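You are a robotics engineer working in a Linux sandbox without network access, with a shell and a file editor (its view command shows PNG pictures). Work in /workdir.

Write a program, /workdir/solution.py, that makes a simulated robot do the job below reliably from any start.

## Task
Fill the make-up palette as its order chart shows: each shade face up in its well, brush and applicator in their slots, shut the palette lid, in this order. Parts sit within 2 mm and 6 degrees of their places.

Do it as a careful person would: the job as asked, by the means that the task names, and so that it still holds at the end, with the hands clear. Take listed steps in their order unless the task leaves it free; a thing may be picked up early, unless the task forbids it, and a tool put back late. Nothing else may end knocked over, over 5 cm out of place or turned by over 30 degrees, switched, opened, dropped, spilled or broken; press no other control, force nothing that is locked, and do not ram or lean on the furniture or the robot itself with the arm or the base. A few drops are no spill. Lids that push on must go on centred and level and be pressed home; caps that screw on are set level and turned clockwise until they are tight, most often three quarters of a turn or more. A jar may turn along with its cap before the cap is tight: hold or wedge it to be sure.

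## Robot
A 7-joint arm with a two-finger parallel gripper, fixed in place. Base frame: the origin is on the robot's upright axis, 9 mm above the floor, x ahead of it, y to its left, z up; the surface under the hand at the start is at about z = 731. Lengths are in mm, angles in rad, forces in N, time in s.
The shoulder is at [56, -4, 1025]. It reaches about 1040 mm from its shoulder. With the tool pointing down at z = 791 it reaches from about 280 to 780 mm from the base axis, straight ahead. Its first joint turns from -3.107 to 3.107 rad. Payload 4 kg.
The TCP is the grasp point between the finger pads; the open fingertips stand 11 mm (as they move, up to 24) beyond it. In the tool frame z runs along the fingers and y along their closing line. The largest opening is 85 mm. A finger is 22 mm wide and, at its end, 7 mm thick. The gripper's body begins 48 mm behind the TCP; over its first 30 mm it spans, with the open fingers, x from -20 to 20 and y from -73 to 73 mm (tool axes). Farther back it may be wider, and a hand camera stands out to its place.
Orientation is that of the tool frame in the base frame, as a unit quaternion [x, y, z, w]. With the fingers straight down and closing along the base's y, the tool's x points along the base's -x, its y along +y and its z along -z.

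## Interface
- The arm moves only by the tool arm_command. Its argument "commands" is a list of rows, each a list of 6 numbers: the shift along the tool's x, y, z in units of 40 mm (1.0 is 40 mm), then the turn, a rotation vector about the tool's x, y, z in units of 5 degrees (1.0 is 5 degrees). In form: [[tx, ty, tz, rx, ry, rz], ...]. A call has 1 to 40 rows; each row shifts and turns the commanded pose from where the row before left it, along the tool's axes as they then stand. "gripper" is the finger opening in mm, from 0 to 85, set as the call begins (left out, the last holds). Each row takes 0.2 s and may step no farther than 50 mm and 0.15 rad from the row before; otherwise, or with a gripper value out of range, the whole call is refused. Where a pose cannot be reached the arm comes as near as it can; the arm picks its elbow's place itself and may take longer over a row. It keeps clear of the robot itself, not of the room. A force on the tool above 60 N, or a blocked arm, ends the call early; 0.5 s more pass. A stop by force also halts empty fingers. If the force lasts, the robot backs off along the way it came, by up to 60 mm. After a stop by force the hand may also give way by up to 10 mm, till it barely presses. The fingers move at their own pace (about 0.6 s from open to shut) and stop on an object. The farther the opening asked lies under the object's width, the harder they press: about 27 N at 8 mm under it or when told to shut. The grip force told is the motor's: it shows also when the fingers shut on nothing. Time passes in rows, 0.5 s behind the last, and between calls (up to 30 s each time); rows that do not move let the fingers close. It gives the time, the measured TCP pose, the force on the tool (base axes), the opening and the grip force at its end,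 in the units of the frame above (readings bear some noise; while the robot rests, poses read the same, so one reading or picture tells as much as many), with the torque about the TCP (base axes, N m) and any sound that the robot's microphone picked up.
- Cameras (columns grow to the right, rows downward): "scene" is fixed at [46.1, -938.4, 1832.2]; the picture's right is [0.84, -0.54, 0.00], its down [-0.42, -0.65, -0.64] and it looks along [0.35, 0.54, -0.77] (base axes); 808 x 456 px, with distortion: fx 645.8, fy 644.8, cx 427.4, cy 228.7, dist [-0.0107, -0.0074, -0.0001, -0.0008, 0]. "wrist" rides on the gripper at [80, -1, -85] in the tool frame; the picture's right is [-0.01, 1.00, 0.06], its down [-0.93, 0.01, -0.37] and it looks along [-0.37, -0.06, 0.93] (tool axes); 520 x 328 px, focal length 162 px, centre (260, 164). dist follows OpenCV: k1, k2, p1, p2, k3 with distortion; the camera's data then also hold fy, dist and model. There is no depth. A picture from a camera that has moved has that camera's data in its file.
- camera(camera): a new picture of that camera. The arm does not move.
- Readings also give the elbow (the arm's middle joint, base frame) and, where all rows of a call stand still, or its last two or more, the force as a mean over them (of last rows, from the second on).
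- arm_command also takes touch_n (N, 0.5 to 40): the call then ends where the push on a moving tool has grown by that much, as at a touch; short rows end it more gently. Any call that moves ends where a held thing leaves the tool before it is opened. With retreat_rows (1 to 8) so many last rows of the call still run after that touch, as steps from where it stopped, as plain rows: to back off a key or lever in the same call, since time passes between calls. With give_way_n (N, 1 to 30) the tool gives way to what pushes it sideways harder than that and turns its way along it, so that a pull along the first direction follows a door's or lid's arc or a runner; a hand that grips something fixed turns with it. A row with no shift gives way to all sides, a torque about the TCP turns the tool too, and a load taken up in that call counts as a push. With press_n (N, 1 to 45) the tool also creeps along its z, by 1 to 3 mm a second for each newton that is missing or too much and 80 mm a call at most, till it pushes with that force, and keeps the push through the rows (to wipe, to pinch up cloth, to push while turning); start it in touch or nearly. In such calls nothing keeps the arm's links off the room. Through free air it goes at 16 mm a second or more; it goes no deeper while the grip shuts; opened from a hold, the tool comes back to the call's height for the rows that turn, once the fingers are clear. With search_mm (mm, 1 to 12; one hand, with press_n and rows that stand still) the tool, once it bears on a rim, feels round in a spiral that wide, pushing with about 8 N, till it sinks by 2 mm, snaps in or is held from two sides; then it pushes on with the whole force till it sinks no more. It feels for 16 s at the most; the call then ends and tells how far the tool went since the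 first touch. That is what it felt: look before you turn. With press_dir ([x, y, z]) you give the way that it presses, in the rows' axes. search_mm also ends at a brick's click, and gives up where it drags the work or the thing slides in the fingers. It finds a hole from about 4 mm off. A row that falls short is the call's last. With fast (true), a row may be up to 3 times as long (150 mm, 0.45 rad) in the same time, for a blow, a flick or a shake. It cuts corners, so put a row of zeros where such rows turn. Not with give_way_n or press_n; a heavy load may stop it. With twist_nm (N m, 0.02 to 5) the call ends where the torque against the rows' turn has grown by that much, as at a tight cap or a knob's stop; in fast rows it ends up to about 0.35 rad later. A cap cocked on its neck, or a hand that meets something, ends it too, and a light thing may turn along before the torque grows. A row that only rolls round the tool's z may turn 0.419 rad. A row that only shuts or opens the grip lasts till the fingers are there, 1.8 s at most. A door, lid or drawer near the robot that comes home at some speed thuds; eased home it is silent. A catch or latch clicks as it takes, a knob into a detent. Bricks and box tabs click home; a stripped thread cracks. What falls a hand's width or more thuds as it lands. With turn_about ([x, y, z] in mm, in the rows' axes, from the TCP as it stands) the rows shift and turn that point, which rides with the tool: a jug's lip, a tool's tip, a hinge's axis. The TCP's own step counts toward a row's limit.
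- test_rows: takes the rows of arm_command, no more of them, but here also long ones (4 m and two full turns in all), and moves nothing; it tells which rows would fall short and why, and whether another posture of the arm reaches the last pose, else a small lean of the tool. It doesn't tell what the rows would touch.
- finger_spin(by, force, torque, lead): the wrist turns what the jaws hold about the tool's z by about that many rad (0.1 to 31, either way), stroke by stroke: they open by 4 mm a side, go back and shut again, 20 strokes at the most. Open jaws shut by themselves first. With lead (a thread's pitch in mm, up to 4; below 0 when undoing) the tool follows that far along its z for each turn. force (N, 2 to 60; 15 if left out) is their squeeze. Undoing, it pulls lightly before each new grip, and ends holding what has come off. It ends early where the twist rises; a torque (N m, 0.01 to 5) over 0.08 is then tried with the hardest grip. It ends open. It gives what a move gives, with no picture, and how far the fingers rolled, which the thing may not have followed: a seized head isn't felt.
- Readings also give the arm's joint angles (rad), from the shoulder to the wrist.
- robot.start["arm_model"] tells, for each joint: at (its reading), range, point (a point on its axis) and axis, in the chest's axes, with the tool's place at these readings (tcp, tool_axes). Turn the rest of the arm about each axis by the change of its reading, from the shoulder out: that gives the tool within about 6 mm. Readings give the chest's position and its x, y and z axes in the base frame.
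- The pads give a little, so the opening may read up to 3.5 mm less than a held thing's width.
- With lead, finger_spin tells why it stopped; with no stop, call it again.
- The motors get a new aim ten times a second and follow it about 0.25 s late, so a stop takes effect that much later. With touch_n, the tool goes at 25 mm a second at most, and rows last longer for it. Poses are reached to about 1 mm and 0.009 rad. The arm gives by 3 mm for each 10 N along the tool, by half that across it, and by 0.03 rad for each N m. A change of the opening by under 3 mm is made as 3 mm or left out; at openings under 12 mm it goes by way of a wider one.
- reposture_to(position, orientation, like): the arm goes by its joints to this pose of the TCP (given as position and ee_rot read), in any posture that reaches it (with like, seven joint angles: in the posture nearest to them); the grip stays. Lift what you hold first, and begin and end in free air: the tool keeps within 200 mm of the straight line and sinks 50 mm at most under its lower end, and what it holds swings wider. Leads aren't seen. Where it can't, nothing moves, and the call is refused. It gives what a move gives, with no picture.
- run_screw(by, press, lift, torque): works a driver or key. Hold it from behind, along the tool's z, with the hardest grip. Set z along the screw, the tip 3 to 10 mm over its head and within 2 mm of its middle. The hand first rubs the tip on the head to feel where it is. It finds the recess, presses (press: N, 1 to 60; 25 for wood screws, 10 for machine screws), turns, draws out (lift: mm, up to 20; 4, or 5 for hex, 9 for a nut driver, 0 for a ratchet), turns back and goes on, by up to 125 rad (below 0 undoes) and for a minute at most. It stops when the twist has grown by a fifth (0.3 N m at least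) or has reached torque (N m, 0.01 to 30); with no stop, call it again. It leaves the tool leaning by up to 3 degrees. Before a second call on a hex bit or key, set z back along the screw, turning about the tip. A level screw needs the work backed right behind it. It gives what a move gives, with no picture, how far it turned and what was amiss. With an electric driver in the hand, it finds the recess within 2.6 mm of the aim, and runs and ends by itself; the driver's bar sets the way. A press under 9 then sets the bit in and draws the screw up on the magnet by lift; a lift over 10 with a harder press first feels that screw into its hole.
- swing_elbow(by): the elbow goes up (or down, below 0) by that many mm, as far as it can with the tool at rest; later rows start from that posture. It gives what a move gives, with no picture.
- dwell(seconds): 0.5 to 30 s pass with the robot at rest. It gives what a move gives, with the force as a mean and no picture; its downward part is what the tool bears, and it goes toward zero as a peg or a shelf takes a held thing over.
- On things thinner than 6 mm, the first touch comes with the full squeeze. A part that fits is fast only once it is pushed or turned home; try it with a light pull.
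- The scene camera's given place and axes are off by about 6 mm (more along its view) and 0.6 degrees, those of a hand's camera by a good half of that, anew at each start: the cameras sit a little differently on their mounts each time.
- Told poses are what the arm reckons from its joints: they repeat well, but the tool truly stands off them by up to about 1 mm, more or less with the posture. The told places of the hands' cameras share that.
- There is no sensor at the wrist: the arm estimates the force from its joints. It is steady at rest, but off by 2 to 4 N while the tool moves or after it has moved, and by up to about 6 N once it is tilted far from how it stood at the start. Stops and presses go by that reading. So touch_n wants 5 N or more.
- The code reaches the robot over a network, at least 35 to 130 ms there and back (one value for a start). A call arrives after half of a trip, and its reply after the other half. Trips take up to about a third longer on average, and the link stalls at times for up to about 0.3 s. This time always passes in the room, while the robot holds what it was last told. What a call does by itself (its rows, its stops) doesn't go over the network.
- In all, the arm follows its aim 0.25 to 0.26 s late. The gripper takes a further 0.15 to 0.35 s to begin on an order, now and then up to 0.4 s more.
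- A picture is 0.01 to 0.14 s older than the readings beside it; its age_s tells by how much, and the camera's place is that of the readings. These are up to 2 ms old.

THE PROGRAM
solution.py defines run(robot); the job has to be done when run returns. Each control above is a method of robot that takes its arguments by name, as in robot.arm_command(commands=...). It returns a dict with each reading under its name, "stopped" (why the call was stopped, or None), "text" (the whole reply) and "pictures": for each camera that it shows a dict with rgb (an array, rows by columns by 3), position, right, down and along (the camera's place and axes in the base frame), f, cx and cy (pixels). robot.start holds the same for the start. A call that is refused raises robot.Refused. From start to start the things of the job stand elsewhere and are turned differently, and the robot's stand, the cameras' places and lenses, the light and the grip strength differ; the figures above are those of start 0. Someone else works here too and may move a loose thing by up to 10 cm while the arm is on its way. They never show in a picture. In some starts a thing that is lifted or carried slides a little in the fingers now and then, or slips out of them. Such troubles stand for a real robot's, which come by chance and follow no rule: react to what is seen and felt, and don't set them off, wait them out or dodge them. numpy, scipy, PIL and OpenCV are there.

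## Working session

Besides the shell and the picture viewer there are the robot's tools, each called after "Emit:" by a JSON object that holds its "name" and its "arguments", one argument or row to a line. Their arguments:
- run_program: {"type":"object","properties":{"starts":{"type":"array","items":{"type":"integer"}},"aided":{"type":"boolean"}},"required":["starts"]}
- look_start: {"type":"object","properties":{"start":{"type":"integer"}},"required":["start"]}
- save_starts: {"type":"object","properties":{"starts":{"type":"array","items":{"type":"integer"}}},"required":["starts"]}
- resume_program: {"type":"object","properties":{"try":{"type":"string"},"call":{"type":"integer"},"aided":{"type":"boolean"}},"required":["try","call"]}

Start 0 reads:
clock: 0.0
position: [458.7, 31.7, 1067.3]
ee_rot: [0.0, 1.0, 0.0, 0.0]
ft_force: [0.0, 0.0, 0.0]
moment: [0.0, 0.0, 0.0]
width: 85.1
grasp_force: 0.1
joint angles: [-0.77, 0.724, -1.642, 1.513, 0.724, 1.662, 2.327]
elbow: [247.9, -199.0, 1344.1]
chest position: [-0.0, -0.1, 1024.8]
chest axes: [[1.0, 0.0004, 0.0], [-0.0004, 1.0, 0.0], [0.0, 0.0, 1.0]]
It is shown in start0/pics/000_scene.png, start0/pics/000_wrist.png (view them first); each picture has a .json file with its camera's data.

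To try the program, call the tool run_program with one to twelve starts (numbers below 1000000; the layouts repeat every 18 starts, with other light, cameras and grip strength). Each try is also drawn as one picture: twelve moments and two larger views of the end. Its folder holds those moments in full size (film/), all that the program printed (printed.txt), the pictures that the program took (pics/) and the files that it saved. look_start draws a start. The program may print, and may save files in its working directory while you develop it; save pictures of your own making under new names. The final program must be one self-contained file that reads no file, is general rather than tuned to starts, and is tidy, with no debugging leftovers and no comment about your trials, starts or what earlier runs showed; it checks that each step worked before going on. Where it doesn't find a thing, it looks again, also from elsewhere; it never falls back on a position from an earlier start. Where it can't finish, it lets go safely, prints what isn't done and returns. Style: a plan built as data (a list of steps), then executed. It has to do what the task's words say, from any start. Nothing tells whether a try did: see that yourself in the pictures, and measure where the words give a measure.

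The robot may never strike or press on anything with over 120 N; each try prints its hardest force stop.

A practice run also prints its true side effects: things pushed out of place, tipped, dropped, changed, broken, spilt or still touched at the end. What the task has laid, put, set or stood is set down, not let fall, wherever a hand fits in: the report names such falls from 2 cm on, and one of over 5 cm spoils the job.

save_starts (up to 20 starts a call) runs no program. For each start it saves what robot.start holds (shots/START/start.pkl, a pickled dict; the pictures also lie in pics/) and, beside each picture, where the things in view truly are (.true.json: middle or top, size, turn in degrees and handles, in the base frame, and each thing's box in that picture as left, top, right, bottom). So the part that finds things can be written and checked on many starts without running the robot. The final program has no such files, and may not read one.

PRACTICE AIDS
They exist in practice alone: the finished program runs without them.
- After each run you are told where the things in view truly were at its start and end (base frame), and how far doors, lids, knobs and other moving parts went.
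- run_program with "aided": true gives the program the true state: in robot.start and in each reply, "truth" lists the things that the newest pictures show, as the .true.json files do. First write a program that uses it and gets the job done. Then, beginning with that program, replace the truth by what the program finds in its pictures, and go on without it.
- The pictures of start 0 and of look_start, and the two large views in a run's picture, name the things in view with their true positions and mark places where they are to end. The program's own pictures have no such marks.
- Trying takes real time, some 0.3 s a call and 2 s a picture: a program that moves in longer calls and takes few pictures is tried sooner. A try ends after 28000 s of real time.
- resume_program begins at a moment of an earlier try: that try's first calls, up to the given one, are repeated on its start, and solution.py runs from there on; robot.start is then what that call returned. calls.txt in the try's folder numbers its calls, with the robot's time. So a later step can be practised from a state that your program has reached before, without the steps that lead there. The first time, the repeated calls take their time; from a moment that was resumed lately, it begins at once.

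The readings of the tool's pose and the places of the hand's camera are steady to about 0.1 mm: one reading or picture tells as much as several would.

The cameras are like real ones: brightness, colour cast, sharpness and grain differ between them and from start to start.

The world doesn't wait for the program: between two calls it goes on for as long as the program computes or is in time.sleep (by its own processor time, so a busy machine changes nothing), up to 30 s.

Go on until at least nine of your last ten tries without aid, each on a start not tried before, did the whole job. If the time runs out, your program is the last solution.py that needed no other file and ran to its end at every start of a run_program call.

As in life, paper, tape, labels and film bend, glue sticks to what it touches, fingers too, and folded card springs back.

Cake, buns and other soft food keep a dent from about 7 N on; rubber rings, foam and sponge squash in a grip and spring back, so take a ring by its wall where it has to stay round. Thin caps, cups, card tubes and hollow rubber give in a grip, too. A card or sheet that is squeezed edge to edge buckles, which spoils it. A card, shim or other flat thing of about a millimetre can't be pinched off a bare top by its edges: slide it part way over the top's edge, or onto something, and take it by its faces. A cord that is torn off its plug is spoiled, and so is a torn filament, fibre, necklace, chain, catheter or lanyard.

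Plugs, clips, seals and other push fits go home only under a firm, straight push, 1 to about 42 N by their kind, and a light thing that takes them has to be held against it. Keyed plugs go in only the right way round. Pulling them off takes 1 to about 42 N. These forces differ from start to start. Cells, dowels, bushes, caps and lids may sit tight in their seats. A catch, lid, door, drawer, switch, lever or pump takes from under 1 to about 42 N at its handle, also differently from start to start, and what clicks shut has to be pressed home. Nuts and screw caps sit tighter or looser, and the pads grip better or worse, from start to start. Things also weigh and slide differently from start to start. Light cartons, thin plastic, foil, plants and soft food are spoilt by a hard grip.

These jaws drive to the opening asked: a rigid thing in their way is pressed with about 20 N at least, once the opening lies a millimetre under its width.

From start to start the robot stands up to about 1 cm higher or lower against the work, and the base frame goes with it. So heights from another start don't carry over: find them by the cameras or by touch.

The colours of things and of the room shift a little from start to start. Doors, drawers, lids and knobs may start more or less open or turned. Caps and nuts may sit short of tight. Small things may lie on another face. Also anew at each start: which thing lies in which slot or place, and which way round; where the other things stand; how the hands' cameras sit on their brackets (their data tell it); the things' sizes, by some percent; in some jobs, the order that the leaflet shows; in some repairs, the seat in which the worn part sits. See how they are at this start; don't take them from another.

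```bash
cd /workdir; ls -laR . | head -50; cat start0/pics/*.json; nproc; free -g; python3 -c "import cv2, numpy, scipy; print(cv2.__version__, numpy.__version__, scipy.__version__)"
```

```text
.:
total 16
drwxr-xr-x  4 agent agent 4096 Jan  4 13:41 .
drwxr-xr-x 22 root  root  4096 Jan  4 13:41 ..
drwxr-xr-x  2 agent agent 4096 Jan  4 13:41 pics
drwxr-xr-x  3 agent agent 4096 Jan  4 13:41 start0

./pics:
total 8
drwxr-xr-x 2 agent agent 4096 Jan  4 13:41 .
drwxr-xr-x 4 agent agent 4096 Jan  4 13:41 ..

./start0:
total 12
drwxr-xr-x 3 agent agent 4096 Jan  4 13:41 .
drwxr-xr-x 4 agent agent 4096 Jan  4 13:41 ..
drwxr-xr-x 2 agent agent 4096 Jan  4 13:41 pics

./start0/pics:
total 760
drwxr-xr-x 2 agent agent   4096 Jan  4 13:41 .
drwxr-xr-x 3 agent agent   4096 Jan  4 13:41 ..
-rw-r--r-- 1 agent agent    277 Jan  1  1970 000_scene.json
-rw-r--r-- 1 agent agent 501812 Jan  1  1970 000_scene.png
-rw-r--r-- 1 agent agent    195 Jan  1  1970 000_wrist.json
-rw-r--r-- 1 agent agent 257115 Jan  1  1970 000_wrist.png
{"position": [46.1, -938.4, 1832.2], "right": [0.8396, -0.5431, 0.0], "down": [-0.4185, -0.6469, -0.6375], "along": [0.3463, 0.5353, -0.7704], "f": 645.8, "cx": 427.4, "cy": 228.7, "fy": 644.8, "dist": [-0.0107, -0.0074, -0.0001, -0.0008, 0], "model": "radial", "age_s": 0.042}{"position": [377.7, 32.3, 1151.2], "right": [0.0111, 0.998, -0.0618], "down": [0.9289, 0.0126, 0.3702], "along": [0.3704, -0.0614, -0.9269], "f": 162.5, "cx": 260.0, "cy": 164.0, "age_s": 0.029}2
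               total        used        free      shared  buff/cache   available
Mem:               3           0           3           0           0           3
Swap:              0           0           0
4.12.0 2.3.5 1.16.1
```

View /workdir/start0/pics/000_scene.png

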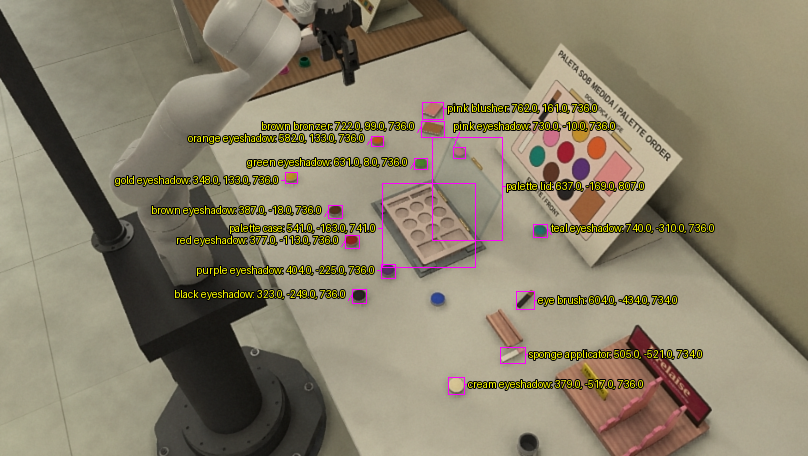

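View /workdir/start0/pics/000_wrist.png

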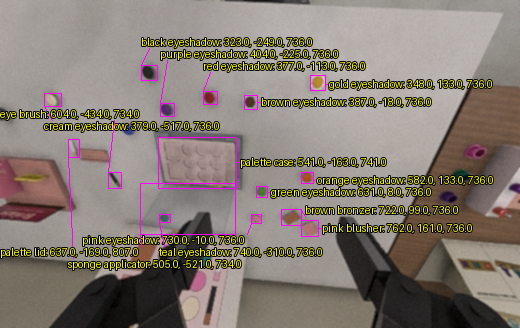

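Emit:
{"name": "save_starts", "arguments": {
  "starts": [0,1,2,3,4,5,6,7,8,9,10,11,12,13,14,15,16,17]
}}

```text
shots/0: start.pkl, pics/000_scene.true.json, pics/000_wrist.true.json
shots/1: start.pkl, pics/000_scene.true.json, pics/000_wrist.true.json
shots/2: start.pkl, pics/000_scene.true.json, pics/000_wrist.true.json
shots/3: start.pkl, pics/000_scene.true.json, pics/000_wrist.true.json
shots/4: start.pkl, pics/000_scene.true.json, pics/000_wrist.true.json
shots/5: start.pkl, pics/000_scene.true.json, pics/000_wrist.true.json
shots/6: start.pkl, pics/000_scene.true.json, pics/000_wrist.true.json
shots/7: start.pkl, pics/000_scene.true.json, pics/000_wrist.true.json
shots/8: start.pkl, pics/000_scene.true.json, pics/000_wrist.true.json
shots/9: start.pkl, pics/000_scene.true.json, pics/000_wrist.true.json
shots/10: start.pkl, pics/000_scene.true.json, pics/000_wrist.true.json
shots/11: start.pkl, pics/000_scene.true.json, pics/000_wrist.true.json
shots/12: start.pkl, pics/000_scene.true.json, pics/000_wrist.true.json
shots/13: start.pkl, pics/000_scene.true.json, pics/000_wrist.true.json
shots/14: start.pkl, pics/000_scene.true.json, pics/000_wrist.true.json
shots/15: start.pkl, pics/000_scene.true.json, pics/000_wrist.true.json
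shots/16: start.pkl, pics/000_scene.true.json, pics/000_wrist.true.json
shots/17: start.pkl, pics/000_scene.true.json, pics/000_wrist.true.json
```

Emit:
{"name": "look_start", "arguments": {
  "start": 1
}}

```text
clock: 0.0
position: [447.7, -103.7, 1054.3]
ee_rot: [0.0, 1.0, 0.0, 0.0]
ft_force: [0.0, 0.0, 0.0]
moment: [0.0, 0.0, 0.0]
width: 85.2
grasp_force: 0.1
joint angles: [0.106, 0.236, 0.475, 1.583, -0.11, 1.351, -2.759]
elbow: [161.0, 5.0, 1433.1]
chest position: [-0.1, 0.0, 1024.8]
chest axes: [[1.0, -0.0002, 0.0], [0.0002, 1.0, 0.0], [0.0, 0.0, 1.0]]
pictures: runs/002_start1/pics/000_scene.png, runs/002_start1/pics/000_wrist.png
```

```bash
cd /workdir; ls shots/0 shots/0/pics; cat shots/0/pics/000_scene.true.json; echo; python3 -c "
import pickle
d=pickle.load(open('shots/0/start.pkl','rb'))
for k,v in d.items():
    if k=='pictures':
        for c,p in v.items():
            print(c,{a:(b if a!='rgb' else b.shape) for a,b in p.items()})
    else: print(k,repr(v))
"
```

```text
shots/0:
pics
start.pkl

shots/0/pics:
000_scene.json
000_scene.png
000_scene.true.json
000_wrist.json
000_wrist.png
000_wrist.true.json
{"time_s": 0.0, "things": [{"name": "cream eyeshadow", "centre": [379.0, -517.0, 736.0], "size": [30.0, 30.0, 8.0], "yaw": 161.0, "tilt": 0, "foot_top_z": [731.0, 740.0], "box": [448, 377, 464, 394]}, {"name": "gold eyeshadow", "centre": [348.0, 133.0, 736.0], "size": [30.0, 30.0, 8.0], "yaw": -135.0, "tilt": 0, "foot_top_z": [731.0, 740.0], "box": [285, 172, 297, 183]}, {"name": "orange eyeshadow", "centre": [582.0, 133.0, 736.0], "size": [30.0, 30.0, 8.0], "yaw": -139.0, "tilt": 0, "foot_top_z": [731.0, 740.0], "box": [371, 136, 383, 146]}, {"name": "pink eyeshadow", "centre": [730.0, -10.0, 736.0], "size": [30.0, 30.0, 8.0], "yaw": 176.0, "tilt":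 0, "foot_top_z": [731.0, 740.0], "box": [453, 147, 465, 158]}, {"name": "red eyeshadow", "centre": [377.0, -113.0, 736.0], "size": [30.0, 30.0, 8.0], "yaw": 16.0, "tilt": 0, "foot_top_z": [731.0, 740.0], "box": [345, 235, 359, 248]}, {"name": "purple eyeshadow", "centre": [404.0, -225.0, 736.0], "size": [30.0, 30.0, 8.0], "yaw": -78.0, "tilt": 0, "foot_top_z": [731.0, 740.0], "box": [381, 264, 395, 278]}, {"name": "teal eyeshadow", "centre": [740.0, -310.0, 736.0], "size": [30.0, 30.0, 8.0], "yaw": -3.0, "tilt": 0, "foot_top_z": [731.0, 740.0], "box": [533, 224, 547, 237]}, {"name": "brown eyeshadow", "centre": [387.0, -18.0, 736.0], "size": [30.0, 30.0, 8.0], "yaw": 45.0, "tilt": 0, "foot_top_z": [731.0, 740.0], "box": [328, 205, 342, 218]}, {"name": "black eyeshadow", "centre": [323.0, -249.0, 736.0], "size": [30.0, 30.0, 8.0], "yaw": -61.0, "tilt": 0, "foot_top_z": [731.0, 740.0], "box": [352, 289, 366, 303]}, {"name": "pink blusher", "centre": [762.0, 161.0, 736.0], "size": [36.0, 49.0, 8.0], "yaw": 119.0, "tilt": 0, "foot_top_z": [731.0, 740.0], "box": [422, 102, 443, 119]}, {"name": "brown bronzer", "centre": [722.0, 99.0, 736.0], "size": [36.0, 49.0, 8.0], "yaw": 39.0, "tilt": 0, "foot_top_z": [731.0, 740.0], "box": [421, 121, 444, 137]}, {"name": "eye brush", "centre": [604.0, -434.0, 734.0], "size": [11.0, 51.0, 6.0], "yaw": -75.0, "tilt": 0, "foot_top_z": [731.0, 738.0], "box": [516, 291, 534, 309]}, {"name": "sponge applicator", "centre": [505.0, -521.0, 734.0], "size": [11.0, 51.0, 6.0], "yaw": 87.0, "tilt": 180, "foot_top_z": [731.0, 738.0], "box": [500, 347, 525, 363]}, {"name": "palette lid", "centre": [637.0, -169.0, 807.0], "handles": [[660.0, -170.0, 868.0]], "moves": "turns", "axis": [0.06, 1.0, 0.0], "pivot": [606.0, -167.0, 747.0], "now": 111.2, "shut_open":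 [0.0, 125.0], "box": [432, 137, 502, 240]}, {"name": "green eyeshadow", "centre": [631.0, 8.0, 736.0], "size": [30.0, 30.0, 8.0], "yaw": -74.0, "tilt": 0, "foot_top_z": [731.0, 740.0], "box": [414, 158, 427, 169]}, {"name": "palette case", "centre": [541.0, -163.0, 741.0], "size": [201.0, 127.0, 12.0], "yaw": -94.0, "tilt": 0, "foot_top_z": [736.0, 747.0], "box": [382, 183, 475, 267]}]}
stopped None
text 'clock: 0.0\nposition: [458.7, 31.7, 1067.3]\nee_rot: [0.0, 1.0, 0.0, 0.0]\nft_force: [0.0, 0.0, 0.0]\nmoment: [0.0, 0.0, 0.0]\nwidth: 85.1\ngrasp_force: 0.1\njoint angles: [-0.77, 0.724, -1.642, 1.513, 0.724, 1.662, 2.327]\nelbow: [247.9, -199.0, 1344.1]\nchest position: [-0.0, -0.1, 1024.8]\nchest axes: [[1.0, 0.0004, 0.0], [-0.0004, 1.0, 0.0], [0.0, 0.0, 1.0]]'
clock 0.0
position [458.7, 31.7, 1067.3]
ee_rot [0.0, 1.0, 0.0, 0.0]
ft_force [0.0, 0.0, 0.0]
moment [0.0, 0.0, 0.0]
width 85.1
grasp_force 0.1
joint angles [-0.77, 0.724, -1.642, 1.513, 0.724, 1.662, 2.327]
elbow [247.9, -199.0, 1344.1]
chest position [-0.0, -0.1, 1024.8]
chest axes [[1.0, 0.0004, 0.0], [-0.0004, 1.0, 0.0], [0.0, 0.0, 1.0]]
scene {'position': array([  46.1, -938.4, 1832.2]), 'right': array([ 0.8396, -0.5431,  0.    ]), 'down': array([-0.4185, -0.6469, -0.6375]), 'along': array([ 0.3463,  0.5353, -0.7704]), 'f': 645.8, 'cx': 427.4, 'cy': 228.7, 'fy': 644.8, 'dist': array([-0.0107, -0.0074, -0.0001, -0.0008,  0.    ]), 'model': 'radial', 'age_s': 0.042, 'rgb': (456, 808, 3)}
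wrist {'position': array([ 377.7,   32.3, 1151.2]), 'right': array([ 0.0111,  0.998 , -0.0618]), 'down': array([0.9289, 0.0126, 0.3702]), 'along': array([ 0.3704, -0.0614, -0.9269]), 'f': 162.5, 'cx': 260.0, 'cy': 164.0, 'age_s': 0.029, 'rgb': (328, 520, 3)}
arm_model {'at': [-0.77004, 0.72396, -1.64166, 1.5125, 0.72484, 1.66173, 2.32635], 'range': [[-3.05433, 3.05433], [-2.19911, 2.19911], [-3.05433, 3.05433], [0.03491, 2.53073], [-3.05433, 3.05433], [-2.04204, 2.04204], [-3.05433, 3.05433]], 'point': [[60.0, 0.0, -128.4], [56.3, -3.9, 0.0], [151.8, -105.4, 157.6], [248.1, -199.4, 319.5], [386.7, -45.4, 342.5], [458.9, 31.6, 352.1], [458.7, 31.7, 184.7]], 'axis': [[0.0, 0.0, 1.0], [0.6962, 0.7179, 0.0], [-0.4755, 0.4611, -0.7492], [-0.5859, 0.4694, 0.6606], [-0.6829, -0.7249, -0.0905], [-0.7279, 0.6857, 0.0004], [0.0005, -0.0001, 1.0]], 'slides': [False, False, False, False, False, False, False], 'tcp': [458.7, 31.7, 42.6], 'tool_axes': [[-1.0, -0.0001, 0.0005], [-0.0001, 1.0, 0.0001], [-0.0005, 0.0001, -1.0]]}
```

View /workdir/runs/002_start1/pics/000_scene.png

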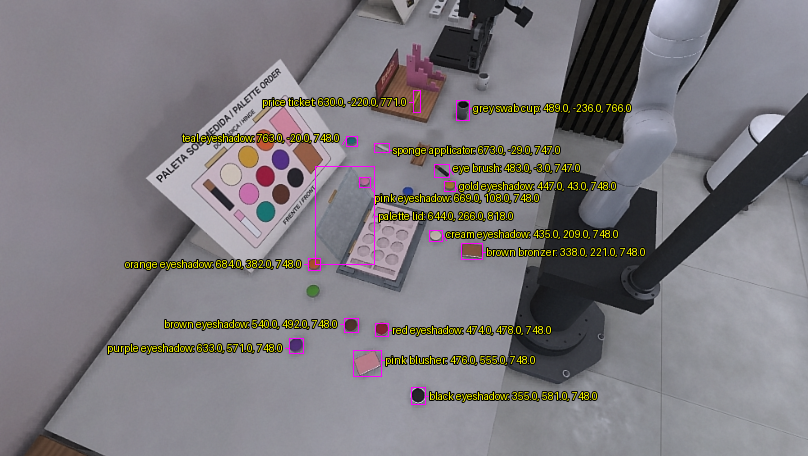

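```bash
cd /workdir; mkdir -p v; python3 -c "
import cv2,numpy as np
for g in range(3):
    ims=[cv2.imread(f'shots/{s}/pics/000_scene.png') for s in range(g*6,g*6+6)]
    for i,im in enumerate(ims): cv2.putText(im,str(g*6+i),(10,30),0,1,(0,0,255),2)
    print([i.shape for i in ims])
    cv2.imwrite(f'v/scenes{g}.png',np.vstack([np.hstack(ims[i:i+2]) for i in (0,2,4)]))
"
python3 -c "
import json
for s in range(18):
    T={}
    for c in ('scene','wrist'):
        for t in json.load(open(f'shots/{s}/pics/000_{c}.true.json'))['things']: T[t['name']]=t
    print('---',s)
    for n,t in T.items():
        if 'eyeshadow' in n and t['tilt']==0: continue
        print(n,{k:v for k,v in t.items() if k not in('name','box')})
    print([(n.split()[0],t['centre'][:2]) for n,t in T.items() if 'eyeshadow' in n], [t['size'] for n,t in T.items() if 'eyeshadow' in n][0])
" | sed 's/\.0//g'

```

```text
[(456, 808, 3), (456, 808, 3), (456, 808, 3), (456, 808, 3), (456, 808, 3), (456, 808, 3)]
[(456, 808, 3), (456, 808, 3), (456, 808, 3), (456, 808, 3), (456, 808, 3), (456, 808, 3)]
[(456, 808, 3), (456, 808, 3), (456, 808, 3), (456, 808, 3), (456, 808, 3), (456, 808, 3)]
--- 0
pink blusher {'centre': [762, 161, 736], 'size': [36, 49, 8], 'yaw': 119, 'tilt': 0, 'foot_top_z': [731, 740]}
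brown bronzer {'centre': [722, 99, 736], 'size': [36, 49, 8], 'yaw': 39, 'tilt': 0, 'foot_top_z': [731, 740]}
eye brush {'centre': [604, -434, 734], 'size': [11, 51, 6], 'yaw': -75, 'tilt': 0, 'foot_top_z': [731, 738]}
sponge applicator {'centre': [505, -521, 734], 'size': [11, 51, 6], 'yaw': 87, 'tilt': 180, 'foot_top_z': [731, 738]}
palette lid {'centre': [637, -169, 807], 'handles': [[660, -170, 868]], 'moves': 'turns', 'axis': [06, 1, 0], 'pivot': [606, -167, 747], 'now': 111.2, 'shut_open': [0, 125]}
palette case {'centre': [541, -163, 741], 'size': [201, 127, 12], 'yaw': -94, 'tilt': 0, 'foot_top_z': [736, 747]}
[('cream', [379, -517]), ('gold', [348, 133]), ('orange', [582, 133]), ('pink', [730, -10]), ('red', [377, -113]), ('purple', [404, -225]), ('teal', [740, -310]), ('brown', [387, -18]), ('black', [323, -249]), ('green', [631, 8])] [30, 30, 8]
--- 1
pink blusher {'centre': [476, 555, 748], 'size': [35, 48, 8], 'yaw': -46, 'tilt': 0, 'foot_top_z': [744, 752]}
brown bronzer {'centre': [338, 221, 748], 'size': [35, 48, 8], 'yaw': 102, 'tilt': 0, 'foot_top_z': [744, 752]}
eye brush {'centre': [483, -3, 747], 'size': [10, 50, 6], 'yaw': -118, 'tilt': 0, 'foot_top_z': [744, 750]}
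sponge applicator {'centre': [673, -29, 747], 'size': [10, 50, 6], 'yaw': -103, 'tilt': 0, 'foot_top_z': [744, 750]}
palette lid {'centre': [644, 266, 818], 'handles': [[668, 266, 878]], 'moves': 'turns', 'axis': [-01, 1, 0], 'pivot': [613, 266, 760], 'now': 112.3, 'shut_open': [0, 125]}
grey swab cup {'centre': [489, -236, 766], 'size': [35, 35, 45], 'yaw': -75, 'tilt': 0, 'foot_top_z': [744, 789]}
price ticket {'centre': [630, -220, 771], 'size': [69, 3, 39], 'yaw': -89, 'tilt': 0, 'foot_top_z': [752, 791]}
[('cream', [435, 209]), ('gold', [447, 43]), ('orange', [684, 382]), ('pink', [669, 108]), ('red', [474, 478]), ('purple', [633, 571]), ('teal', [763, -20]), ('brown', [540, 492]), ('black', [355, 581])] [29, 29, 8]
--- 2
pink blusher {'centre': [743, -33, 748], 'size': [35, 47, 8], 'yaw': -143, 'tilt': 0, 'foot_top_z': [744, 752]}
brown bronzer {'centre': [322, 417, 748], 'size': [35, 47, 8], 'yaw': 1, 'tilt': 0, 'foot_top_z': [744, 752]}
eye brush {'centre': [529, -16, 747], 'size': [10, 49, 6], 'yaw': -67, 'tilt': 0, 'foot_top_z': [744, 750]}
sponge applicator {'centre': [528, -159, 747], 'size': [10, 49, 6], 'yaw': -79, 'tilt': 0, 'foot_top_z': [744, 750]}
palette lid {'centre': [685, 205, 808], 'handles': [[721, 208, 860]], 'moves': 'turns', 'axis': [-08, 1, 0], 'pivot': [643, 202, 759], 'now': 125, 'shut_open': [0, 125]}
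palette case {'centre': [580, 197, 753], 'size': [194, 122, 11], 'yaw': -86, 'tilt': 0, 'foot_top_z': [748, 759]}
[('cream', [740, 67]), ('gold', [484, 68]), ('orange', [426, -40]), ('pink', [418, 177]), ('red', [361, 201]), ('purple', [466, 323]), ('teal', [397, 468]), ('brown', [658, -147]), ('black', [696, 267])] [29, 29, 8]
--- 3
pink blusher {'centre': [771, 386, 753], 'size': [32, 43, 7], 'yaw': 22, 'tilt': 0, 'foot_top_z': [749, 757]}
brown bronzer {'centre': [527, -182, 753], 'size': [32, 43, 7], 'yaw': 134, 'tilt': 0, 'foot_top_z': [749, 757]}
eye brush {'centre': [434, -180, 752], 'size': [9, 45, 6], 'yaw': -84, 'tilt': 0, 'foot_top_z': [749, 755]}
sponge applicator {'centre': [664, -309, 752], 'size': [9, 45, 6], 'yaw': -126, 'tilt': 0, 'foot_top_z': [749, 755]}
palette lid {'centre': [661, 26, 813], 'handles': [[687, 24, 864]], 'moves': 'turns', 'axis': [08, 1, 0], 'pivot': [628, 29, 763], 'now': 117.9, 'shut_open': [0, 125]}
palette case {'centre': [570, 34, 758], 'size': [177, 112, 10], 'yaw': -95, 'tilt': 0, 'foot_top_z': [753, 763]}
[('cream', [537, 320]), ('gold', [477, 154]), ('orange', [713, -146]), ('pink', [730, 145]), ('red', [604, 339]), ('purple', [648, 203]), ('teal', [423, 248]), ('brown', [407, -70]), ('black', [674, -38]), ('blue', [471, -107])] [26, 26, 7]
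--- 4
pink blusher {'centre': [461, 632, 739], 'size': [35, 47, 8], 'yaw': 134, 'tilt': 0, 'foot_top_z': [735, 743]}
brown bronzer {'centre': [517, 571, 739], 'size': [35, 47, 8], 'yaw': 139, 'tilt': 0, 'foot_top_z': [735, 743]}
eye brush {'centre': [712, -3, 738], 'size': [10, 49, 6], 'yaw': -36, 'tilt': 0, 'foot_top_z': [735, 741]}
sponge applicator {'centre': [764, -11, 738], 'size': [10, 49, 6], 'yaw': -73, 'tilt': 0, 'foot_top_z': [735, 741]}
palette lid {'centre': [719, 308, 804], 'handles': [[740, 327, 859]], 'moves': 'turns', 'axis': [-0.66, 0.75, 0], 'pivot': [692, 284, 750], 'now': 118.1, 'shut_open': [0, 125]}
palette case {'centre': [644, 242, 744], 'size': [193, 122, 11], 'yaw': -49, 'tilt': 0, 'foot_top_z': [739, 750]}
[('cream', [739, -112]), ('gold', [328, 214]), ('orange', [621, 457]), ('pink', [765, 118]), ('red', [474, 396]), ('purple', [504, 156]), ('teal', [430, 496]), ('brown', [562, 90]), ('black', [521, 341]), ('blue', [656, 85])] [28, 28, 8]
--- 5
pink blusher {'centre': [471, 153, 744], 'size': [34, 46, 8], 'yaw': 19, 'tilt': 0, 'foot_top_z': [740, 748]}
brown bronzer {'centre': [513, 303, 744], 'size': [34, 46, 8], 'yaw': 34, 'tilt': 0, 'foot_top_z': [740, 748]}
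eye brush {'centre': [487, -88, 743], 'size': [10, 48, 6], 'yaw': -69, 'tilt': 0, 'foot_top_z': [740, 746]}
sponge applicator {'centre': [702, -172, 743], 'size': [10, 48, 6], 'yaw': -83, 'tilt': 0, 'foot_top_z': [740, 746]}
palette lid {'centre': [685, 132, 810], 'handles': [[709, 134, 866]], 'moves': 'turns', 'axis': [-05, 1, 0], 'pivot': [655, 131, 755], 'now': 113.5, 'shut_open': [0, 125]}
palette case {'centre': [593, 128, 749], 'size': [188, 119, 11], 'yaw': -87, 'tilt': 0, 'foot_top_z': [744, 755]}
[('cream', [749, 31]), ('gold', [367, 1]), ('orange', [581, -242]), ('pink', [602, 308]), ('red', [449, 416]), ('purple', [549, 373]), ('teal', [688, -41]), ('brown', [677, 429]), ('black', [757, 172]), ('blue', [519, -32])] [28, 28, 8]
--- 6
pink blusher {'centre': [750, -83, 751], 'size': [32, 43, 7], 'yaw': 161, 'tilt': 0, 'foot_top_z': [747, 755]}
brown bronzer {'centre': [440, -85, 751], 'size': [32, 43, 7], 'yaw': -55, 'tilt': 0, 'foot_top_z': [747, 755]}
eye brush {'centre': [686, -78, 750], 'size': [9, 45, 6], 'yaw': -78, 'tilt': 0, 'foot_top_z': [747, 753]}
sponge applicator {'centre': [476, -129, 750], 'size': [9, 45, 6], 'yaw': -94, 'tilt': 0, 'foot_top_z': [747, 753]}
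palette lid {'centre': [661, 101, 813], 'handles': [[684, 100, 866]], 'moves': 'turns', 'axis': [04, 1, 0], 'pivot': [632, 102, 761], 'now': 114.1, 'shut_open': [0, 125]}
palette case {'centre': [574, 105, 756], 'size': [178, 112, 10], 'yaw': -92, 'tilt': 0, 'foot_top_z': [751, 761]}
[('cream', [529, -96]), ('gold', [634, 462]), ('orange', [750, 463]), ('pink', [634, 245]), ('red', [553, 326]), ('purple', [535, 274]), ('teal', [425, -261]), ('brown', [471, 365]), ('black', [479, 281]), ('blue', [474, -28])] [26, 26, 7]
--- 7
pink blusher {'centre': [730, 103, 739], 'size': [32, 43, 8], 'yaw': -128, 'tilt': 0, 'foot_top_z': [735, 743]}
brown bronzer {'centre': [751, -114, 739], 'size': [32, 43, 8], 'yaw': -168, 'tilt': 0, 'foot_top_z': [735, 743]}
eye brush {'centre': [447, -156, 738], 'size': [9, 45, 6], 'yaw': -131, 'tilt': 0, 'foot_top_z': [736, 741]}
sponge applicator {'centre': [700, -240, 738], 'size': [9, 45, 6], 'yaw': -60, 'tilt': 0, 'foot_top_z': [736, 741]}
palette lid {'centre': [674, 56, 800], 'handles': [[700, 56, 853]], 'moves': 'turns', 'axis': [02, 1, 0], 'pivot': [643, 57, 750], 'now': 116.6, 'shut_open': [0, 125]}
grey swab cup {'centre': [473, -513, 756], 'size': [35, 35, 42], 'yaw': -36, 'tilt': 0, 'foot_top_z': [735, 777]}
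[('cream', [427, 49]), ('gold', [761, 306]), ('orange', [783, 219]), ('pink', [342, 195]), ('red', [781, 146]), ('purple', [680, -142]), ('teal', [439, -33]), ('brown', [553, -183]), ('black', [608, 356]), ('blue', [586, -132])] [26, 26, 8]
--- 8
pink blusher {'centre': [622, 157, 744], 'size': [36, 49, 9], 'yaw': 106, 'tilt': 0, 'foot_top_z': [740, 748]}
brown bronzer {'centre': [573, 228, 744], 'size': [36, 49, 9], 'yaw': -149, 'tilt': 0, 'foot_top_z': [740, 748]}
eye brush {'centre': [549, -248, 745], 'size': [11, 51, 6], 'yaw': -87, 'tilt': 90, 'foot_top_z': [740, 750]}
sponge applicator {'centre': [588, -364, 743], 'size': [11, 51, 6], 'yaw': -76, 'tilt': 0, 'foot_top_z': [740, 746]}
palette lid {'centre': [690, -1, 807], 'handles': [[727, -4, 862]], 'moves': 'turns', 'axis': [07, 1, 0], 'pivot': [646, 2, 756], 'now': 125, 'shut_open': [0, 125]}
palette case {'centre': [579, 7, 750], 'size': [203, 128, 12], 'yaw': -94, 'tilt': 0, 'foot_top_z': [744, 756]}
[('cream', [719, 215]), ('gold', [518, 206]), ('orange', [456, -196]), ('pink', [393, -293]), ('red', [604, -185]), ('purple', [473, -280]), ('teal', [647, 283]), ('brown', [444, 102]), ('black', [405, 288]), ('green', [660, 222])] [30, 30, 9]
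--- 9
pink blusher {'centre': [460, -9, 738], 'size': [36, 49, 8], 'yaw': 27, 'tilt': 0, 'foot_top_z': [733, 742]}
brown bronzer {'centre': [575, 297, 738], 'size': [36, 49, 8], 'yaw': -29, 'tilt': 0, 'foot_top_z': [733, 742]}
eye brush {'centre': [691, -154, 736], 'size': [11, 51, 6], 'yaw': -53, 'tilt': 0, 'foot_top_z': [733, 740]}
sponge applicator {'centre': [540, -169, 736], 'size': [11, 51, 6], 'yaw': -89, 'tilt': 0, 'foot_top_z': [733, 740]}
palette lid {'centre': [706, 44, 803], 'handles': [[739, 42, 860]], 'moves': 'turns', 'axis': [04, 1, 0], 'pivot': [666, 45, 749], 'now': 121.1, 'shut_open': [0, 125]}
palette case {'centre': [600, 48, 743], 'size': [201, 127, 12], 'yaw': -92, 'tilt': 0, 'foot_top_z': [738, 749]}
[('cream', [444, 313]), ('gold', [479, 389]), ('orange', [837, 288]), ('pink', [757, -34]), ('red', [409, -68]), ('purple', [466, 208]), ('teal', [452, 121]), ('brown', [727, -333]), ('black', [594, -146]), ('blue', [521, -121])] [30, 30, 8]
--- 10
pink blusher {'centre': [532, -279, 748], 'size': [36, 49, 9], 'yaw': -114, 'tilt': 0, 'foot_top_z': [743, 752]}
brown bronzer {'centre': [443, 168, 748], 'size': [36, 49, 9], 'yaw': -109, 'tilt': 0, 'foot_top_z': [743, 752]}
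eye brush {'centre': [448, -201, 747], 'size': [11, 52, 6], 'yaw': -88, 'tilt': 0, 'foot_top_z': [743, 750]}
sponge applicator {'centre': [684, -262, 747], 'size': [11, 52, 6], 'yaw': -88, 'tilt': 0, 'foot_top_z': [743, 750]}
palette lid {'centre': [675, -43, 811], 'handles': [[713, -43, 866]], 'moves': 'turns', 'axis': [0, 1, 0], 'pivot': [631, -43, 760], 'now': 125, 'shut_open': [0, 125]}
grey swab cup {'centre': [479, -565, 765], 'size': [35, 35, 43], 'yaw': -106, 'tilt': 0, 'foot_top_z': [743, 787]}
[('cream', [617, -345]), ('gold', [700, 155]), ('orange', [627, -223]), ('pink', [594, -406]), ('red', [713, 357]), ('purple', [405, 76]), ('teal', [787, 118]), ('brown', [429, -117]), ('black', [689, 238]), ('blue', [551, -192])] [30, 30, 9]
--- 11
pink blusher {'centre': [748, 175, 746], 'size': [33, 45, 8], 'yaw': -65, 'tilt': 0, 'foot_top_z': [742, 750]}
brown bronzer {'centre': [434, -40, 746], 'size': [33, 45, 8], 'yaw': 37, 'tilt': 0, 'foot_top_z': [742, 750]}
eye brush {'centre': [547, -215, 745], 'size': [10, 47, 6], 'yaw': -70, 'tilt': 0, 'foot_top_z': [742, 748]}
sponge applicator {'centre': [524, -164, 745], 'size': [10, 47, 6], 'yaw': -63, 'tilt': 0, 'foot_top_z': [742, 748]}
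palette lid {'centre': [678, 45, 808], 'handles': [[706, 44, 861]], 'moves': 'turns', 'axis': [03, 1, 0], 'pivot': [643, 46, 756], 'now': 118.4, 'shut_open': [0, 125]}
palette case {'centre': [582, 47, 751], 'size': [185, 117, 11], 'yaw': -92, 'tilt': 0, 'foot_top_z': [746, 756]}
[('cream', [345, -89]), ('gold', [433, -172]), ('orange', [423, -102]), ('pink', [445, 178]), ('red', [372, 277]), ('purple', [777, -197]), ('teal', [466, 110]), ('brown', [598, 388]), ('black', [591, 290]), ('blue', [501, -102])] [27, 27, 8]
--- 12
pink blusher {'centre': [775, 45, 739], 'size': [35, 48, 8], 'yaw': -40, 'tilt': 0, 'foot_top_z': [734, 743]}
brown bronzer {'centre': [695, 469, 739], 'size': [35, 48, 8], 'yaw': -118, 'tilt': 0, 'foot_top_z': [734, 743]}
eye brush {'centre': [606, 1, 738], 'size': [10, 50, 6], 'yaw': -98, 'tilt': 0, 'foot_top_z': [735, 741]}
sponge applicator {'centre': [574, -133, 747], 'size': [10, 50, 6], 'yaw': -92, 'tilt': 23, 'foot_top_z': [734, 759]}
palette lid {'centre': [651, 201, 800], 'handles': [[687, 201, 853]], 'moves': 'turns', 'axis': [-02, 1, 0], 'pivot': [608, 200, 750], 'now': 125, 'shut_open': [0, 125]}
price ticket {'centre': [628, -287, 761], 'size': [67, 3, 39], 'yaw': -89, 'tilt': 0, 'foot_top_z': [742, 781]}
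grey swab cup {'centre': [515, -393, 755], 'size': [36, 36, 40], 'yaw': -83, 'tilt': 0, 'foot_top_z': [734, 775]}
[('cream', [484, -52]), ('gold', [460, 381]), ('orange', [660, 394]), ('pink', [440, 318]), ('red', [405, 476]), ('purple', [386, -41]), ('teal', [549, 568]), ('brown', [335, -110]), ('black', [642, 331])] [29, 29, 8]
--- 13
pink blusher {'centre': [405, 81, 737], 'size': [34, 45, 8], 'yaw': 66, 'tilt': 0, 'foot_top_z': [733, 741]}
brown bronzer {'centre': [608, 534, 737], 'size': [34, 45, 8], 'yaw': -111, 'tilt': 0, 'foot_top_z': [733, 741]}
eye brush {'centre': [656, -107, 743], 'size': [10, 47, 6], 'yaw': -49, 'tilt': 21, 'foot_top_z': [733, 753]}
sponge applicator {'centre': [636, -196, 736], 'size': [10, 47, 6], 'yaw': -81, 'tilt': 0, 'foot_top_z': [733, 739]}
palette lid {'centre': [697, 173, 803], 'handles': [[719, 175, 860]], 'moves': 'turns', 'axis': [-07, 1, 0], 'pivot': [668, 171, 748], 'now': 112.2, 'shut_open': [0, 125]}
palette case {'centre': [607, 167, 742], 'size': [187, 118, 11], 'yaw': -86, 'tilt': 0, 'foot_top_z': [737, 748]}
[('cream', [496, 149]), ('gold', [588, 480]), ('orange', [801, -33]), ('pink', [729, -43]), ('red', [419, 250]), ('purple', [621, -29]), ('teal', [728, 429]), ('brown', [502, 225]), ('black', [599, 368]), ('blue', [530, 10])] [28, 28, 8]
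--- 14
pink blusher {'centre': [684, 395, 749], 'size': [34, 47, 8], 'yaw': -173, 'tilt': 0, 'foot_top_z': [745, 753]}
brown bronzer {'centre': [578, 378, 749], 'size': [34, 47, 8], 'yaw': 117, 'tilt': 0, 'foot_top_z': [745, 753]}
eye brush {'centre': [647, -182, 748], 'size': [10, 49, 6], 'yaw': -87, 'tilt': 0, 'foot_top_z': [745, 751]}
sponge applicator {'centre': [735, -214, 748], 'size': [10, 49, 6], 'yaw': -101, 'tilt': 0, 'foot_top_z': [745, 751]}
palette lid {'centre': [685, 57, 813], 'handles': [[715, 60, 868]], 'moves': 'turns', 'axis': [-09, 1, 0], 'pivot': [648, 54, 760], 'now': 119.6, 'shut_open': [0, 125]}
palette case {'centre': [585, 48, 755], 'size': [193, 122, 11], 'yaw': -85, 'tilt': 0, 'foot_top_z': [749, 760]}
[('cream', [838, -215]), ('gold', [722, -110]), ('orange', [721, 121]), ('pink', [686, 292]), ('red', [506, 240]), ('purple', [562, -166]), ('teal', [456, -60]), ('brown', [489, 319]), ('black', [655, -141]), ('blue', [510, -90])] [28, 28, 8]
--- 15
pink blusher {'centre': [516, 587, 737], 'size': [34, 46, 8], 'yaw': -23, 'tilt': 0, 'foot_top_z': [733, 741]}
brown bronzer {'centre': [736, -91, 737], 'size': [34, 46, 8], 'yaw': -101, 'tilt': 0, 'foot_top_z': [733, 741]}
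eye brush {'centre': [605, -91, 736], 'size': [10, 48, 6], 'yaw': -87, 'tilt': 0, 'foot_top_z': [733, 739]}
sponge applicator {'centre': [747, -208, 736], 'size': [10, 48, 6], 'yaw': -86, 'tilt': 0, 'foot_top_z': [733, 739]}
palette lid {'centre': [711, 164, 801], 'handles': [[740, 165, 856]], 'moves': 'turns', 'axis': [-03, 1, 0], 'pivot': [675, 163, 748], 'now': 118.4, 'shut_open': [0, 125]}
grey swab cup {'centre': [539, -352, 756], 'size': [38, 38, 45], 'yaw': -34, 'tilt': 0, 'foot_top_z': [733, 778]}
[('cream', [601, 479]), ('gold', [635, 4]), ('orange', [615, 360]), ('pink', [553, -116]), ('red', [456, 183]), ('purple', [469, 332]), ('teal', [491, 485]), ('brown', [480, 94]), ('black', [563, 401]), ('blue', [517, 11])] [28, 28, 8]
--- 16
pink blusher {'centre': [423, 7, 751], 'size': [35, 48, 8], 'yaw': -156, 'tilt': 0, 'foot_top_z': [747, 755]}
brown bronzer {'centre': [672, -135, 751], 'size': [35, 48, 8], 'yaw': 26, 'tilt': 0, 'foot_top_z': [747, 755]}
eye brush {'centre': [697, -216, 750], 'size': [10, 50, 6], 'yaw': -125, 'tilt': 0, 'foot_top_z': [747, 753]}
sponge applicator {'centre': [650, -266, 750], 'size': [10, 50, 6], 'yaw': -74, 'tilt': 0, 'foot_top_z': [747, 753]}
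palette lid {'centre': [676, 99, 816], 'handles': [[708, 101, 872]], 'moves': 'turns', 'axis': [-07, 1, 0], 'pivot': [637, 96, 762], 'now': 120.2, 'shut_open': [0, 125]}
palette case {'centre': [573, 91, 757], 'size': [198, 125, 11], 'yaw': -86, 'tilt': 0, 'foot_top_z': [751, 762]}
[('cream', [532, -228]), ('gold', [524, 364]), ('orange', [420, 207]), ('pink', [717, 9]), ('red', [394, -262]), ('purple', [346, 213]), ('teal', [406, 119]), ('brown', [659, 288]), ('black', [453, -87]), ('blue', [589, -75])] [29, 29, 8]
--- 17
pink blusher {'centre': [828, 53, 746], 'size': [32, 43, 7], 'yaw': 13, 'tilt': 0, 'foot_top_z': [742, 749]}
brown bronzer {'centre': [438, 121, 746], 'size': [32, 43, 7], 'yaw': -118, 'tilt': 0, 'foot_top_z': [742, 749]}
eye brush {'centre': [712, -417, 745], 'size': [9, 45, 6], 'yaw': -69, 'tilt': 0, 'foot_top_z': [742, 748]}
sponge applicator {'centre': [607, -353, 745], 'size': [9, 45, 6], 'yaw': -68, 'tilt': 0, 'foot_top_z': [742, 748]}
palette lid {'centre': [698, -139, 808], 'handles': [[720, -141, 861]], 'moves': 'turns', 'axis': [09, 1, 0], 'pivot': [670, -136, 756], 'now': 113.3, 'shut_open': [0, 125]}
[('cream', [719, 170]), ('gold', [679, -490]), ('orange', [672, 245]), ('pink', [472, -61]), ('red', [752, -190]), ('purple', [641, 37]), ('teal', [526, 42]), ('brown', [485, -153]), ('black', [665, -361]), ('blue', [606, -276])] [26, 26, 7]
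```

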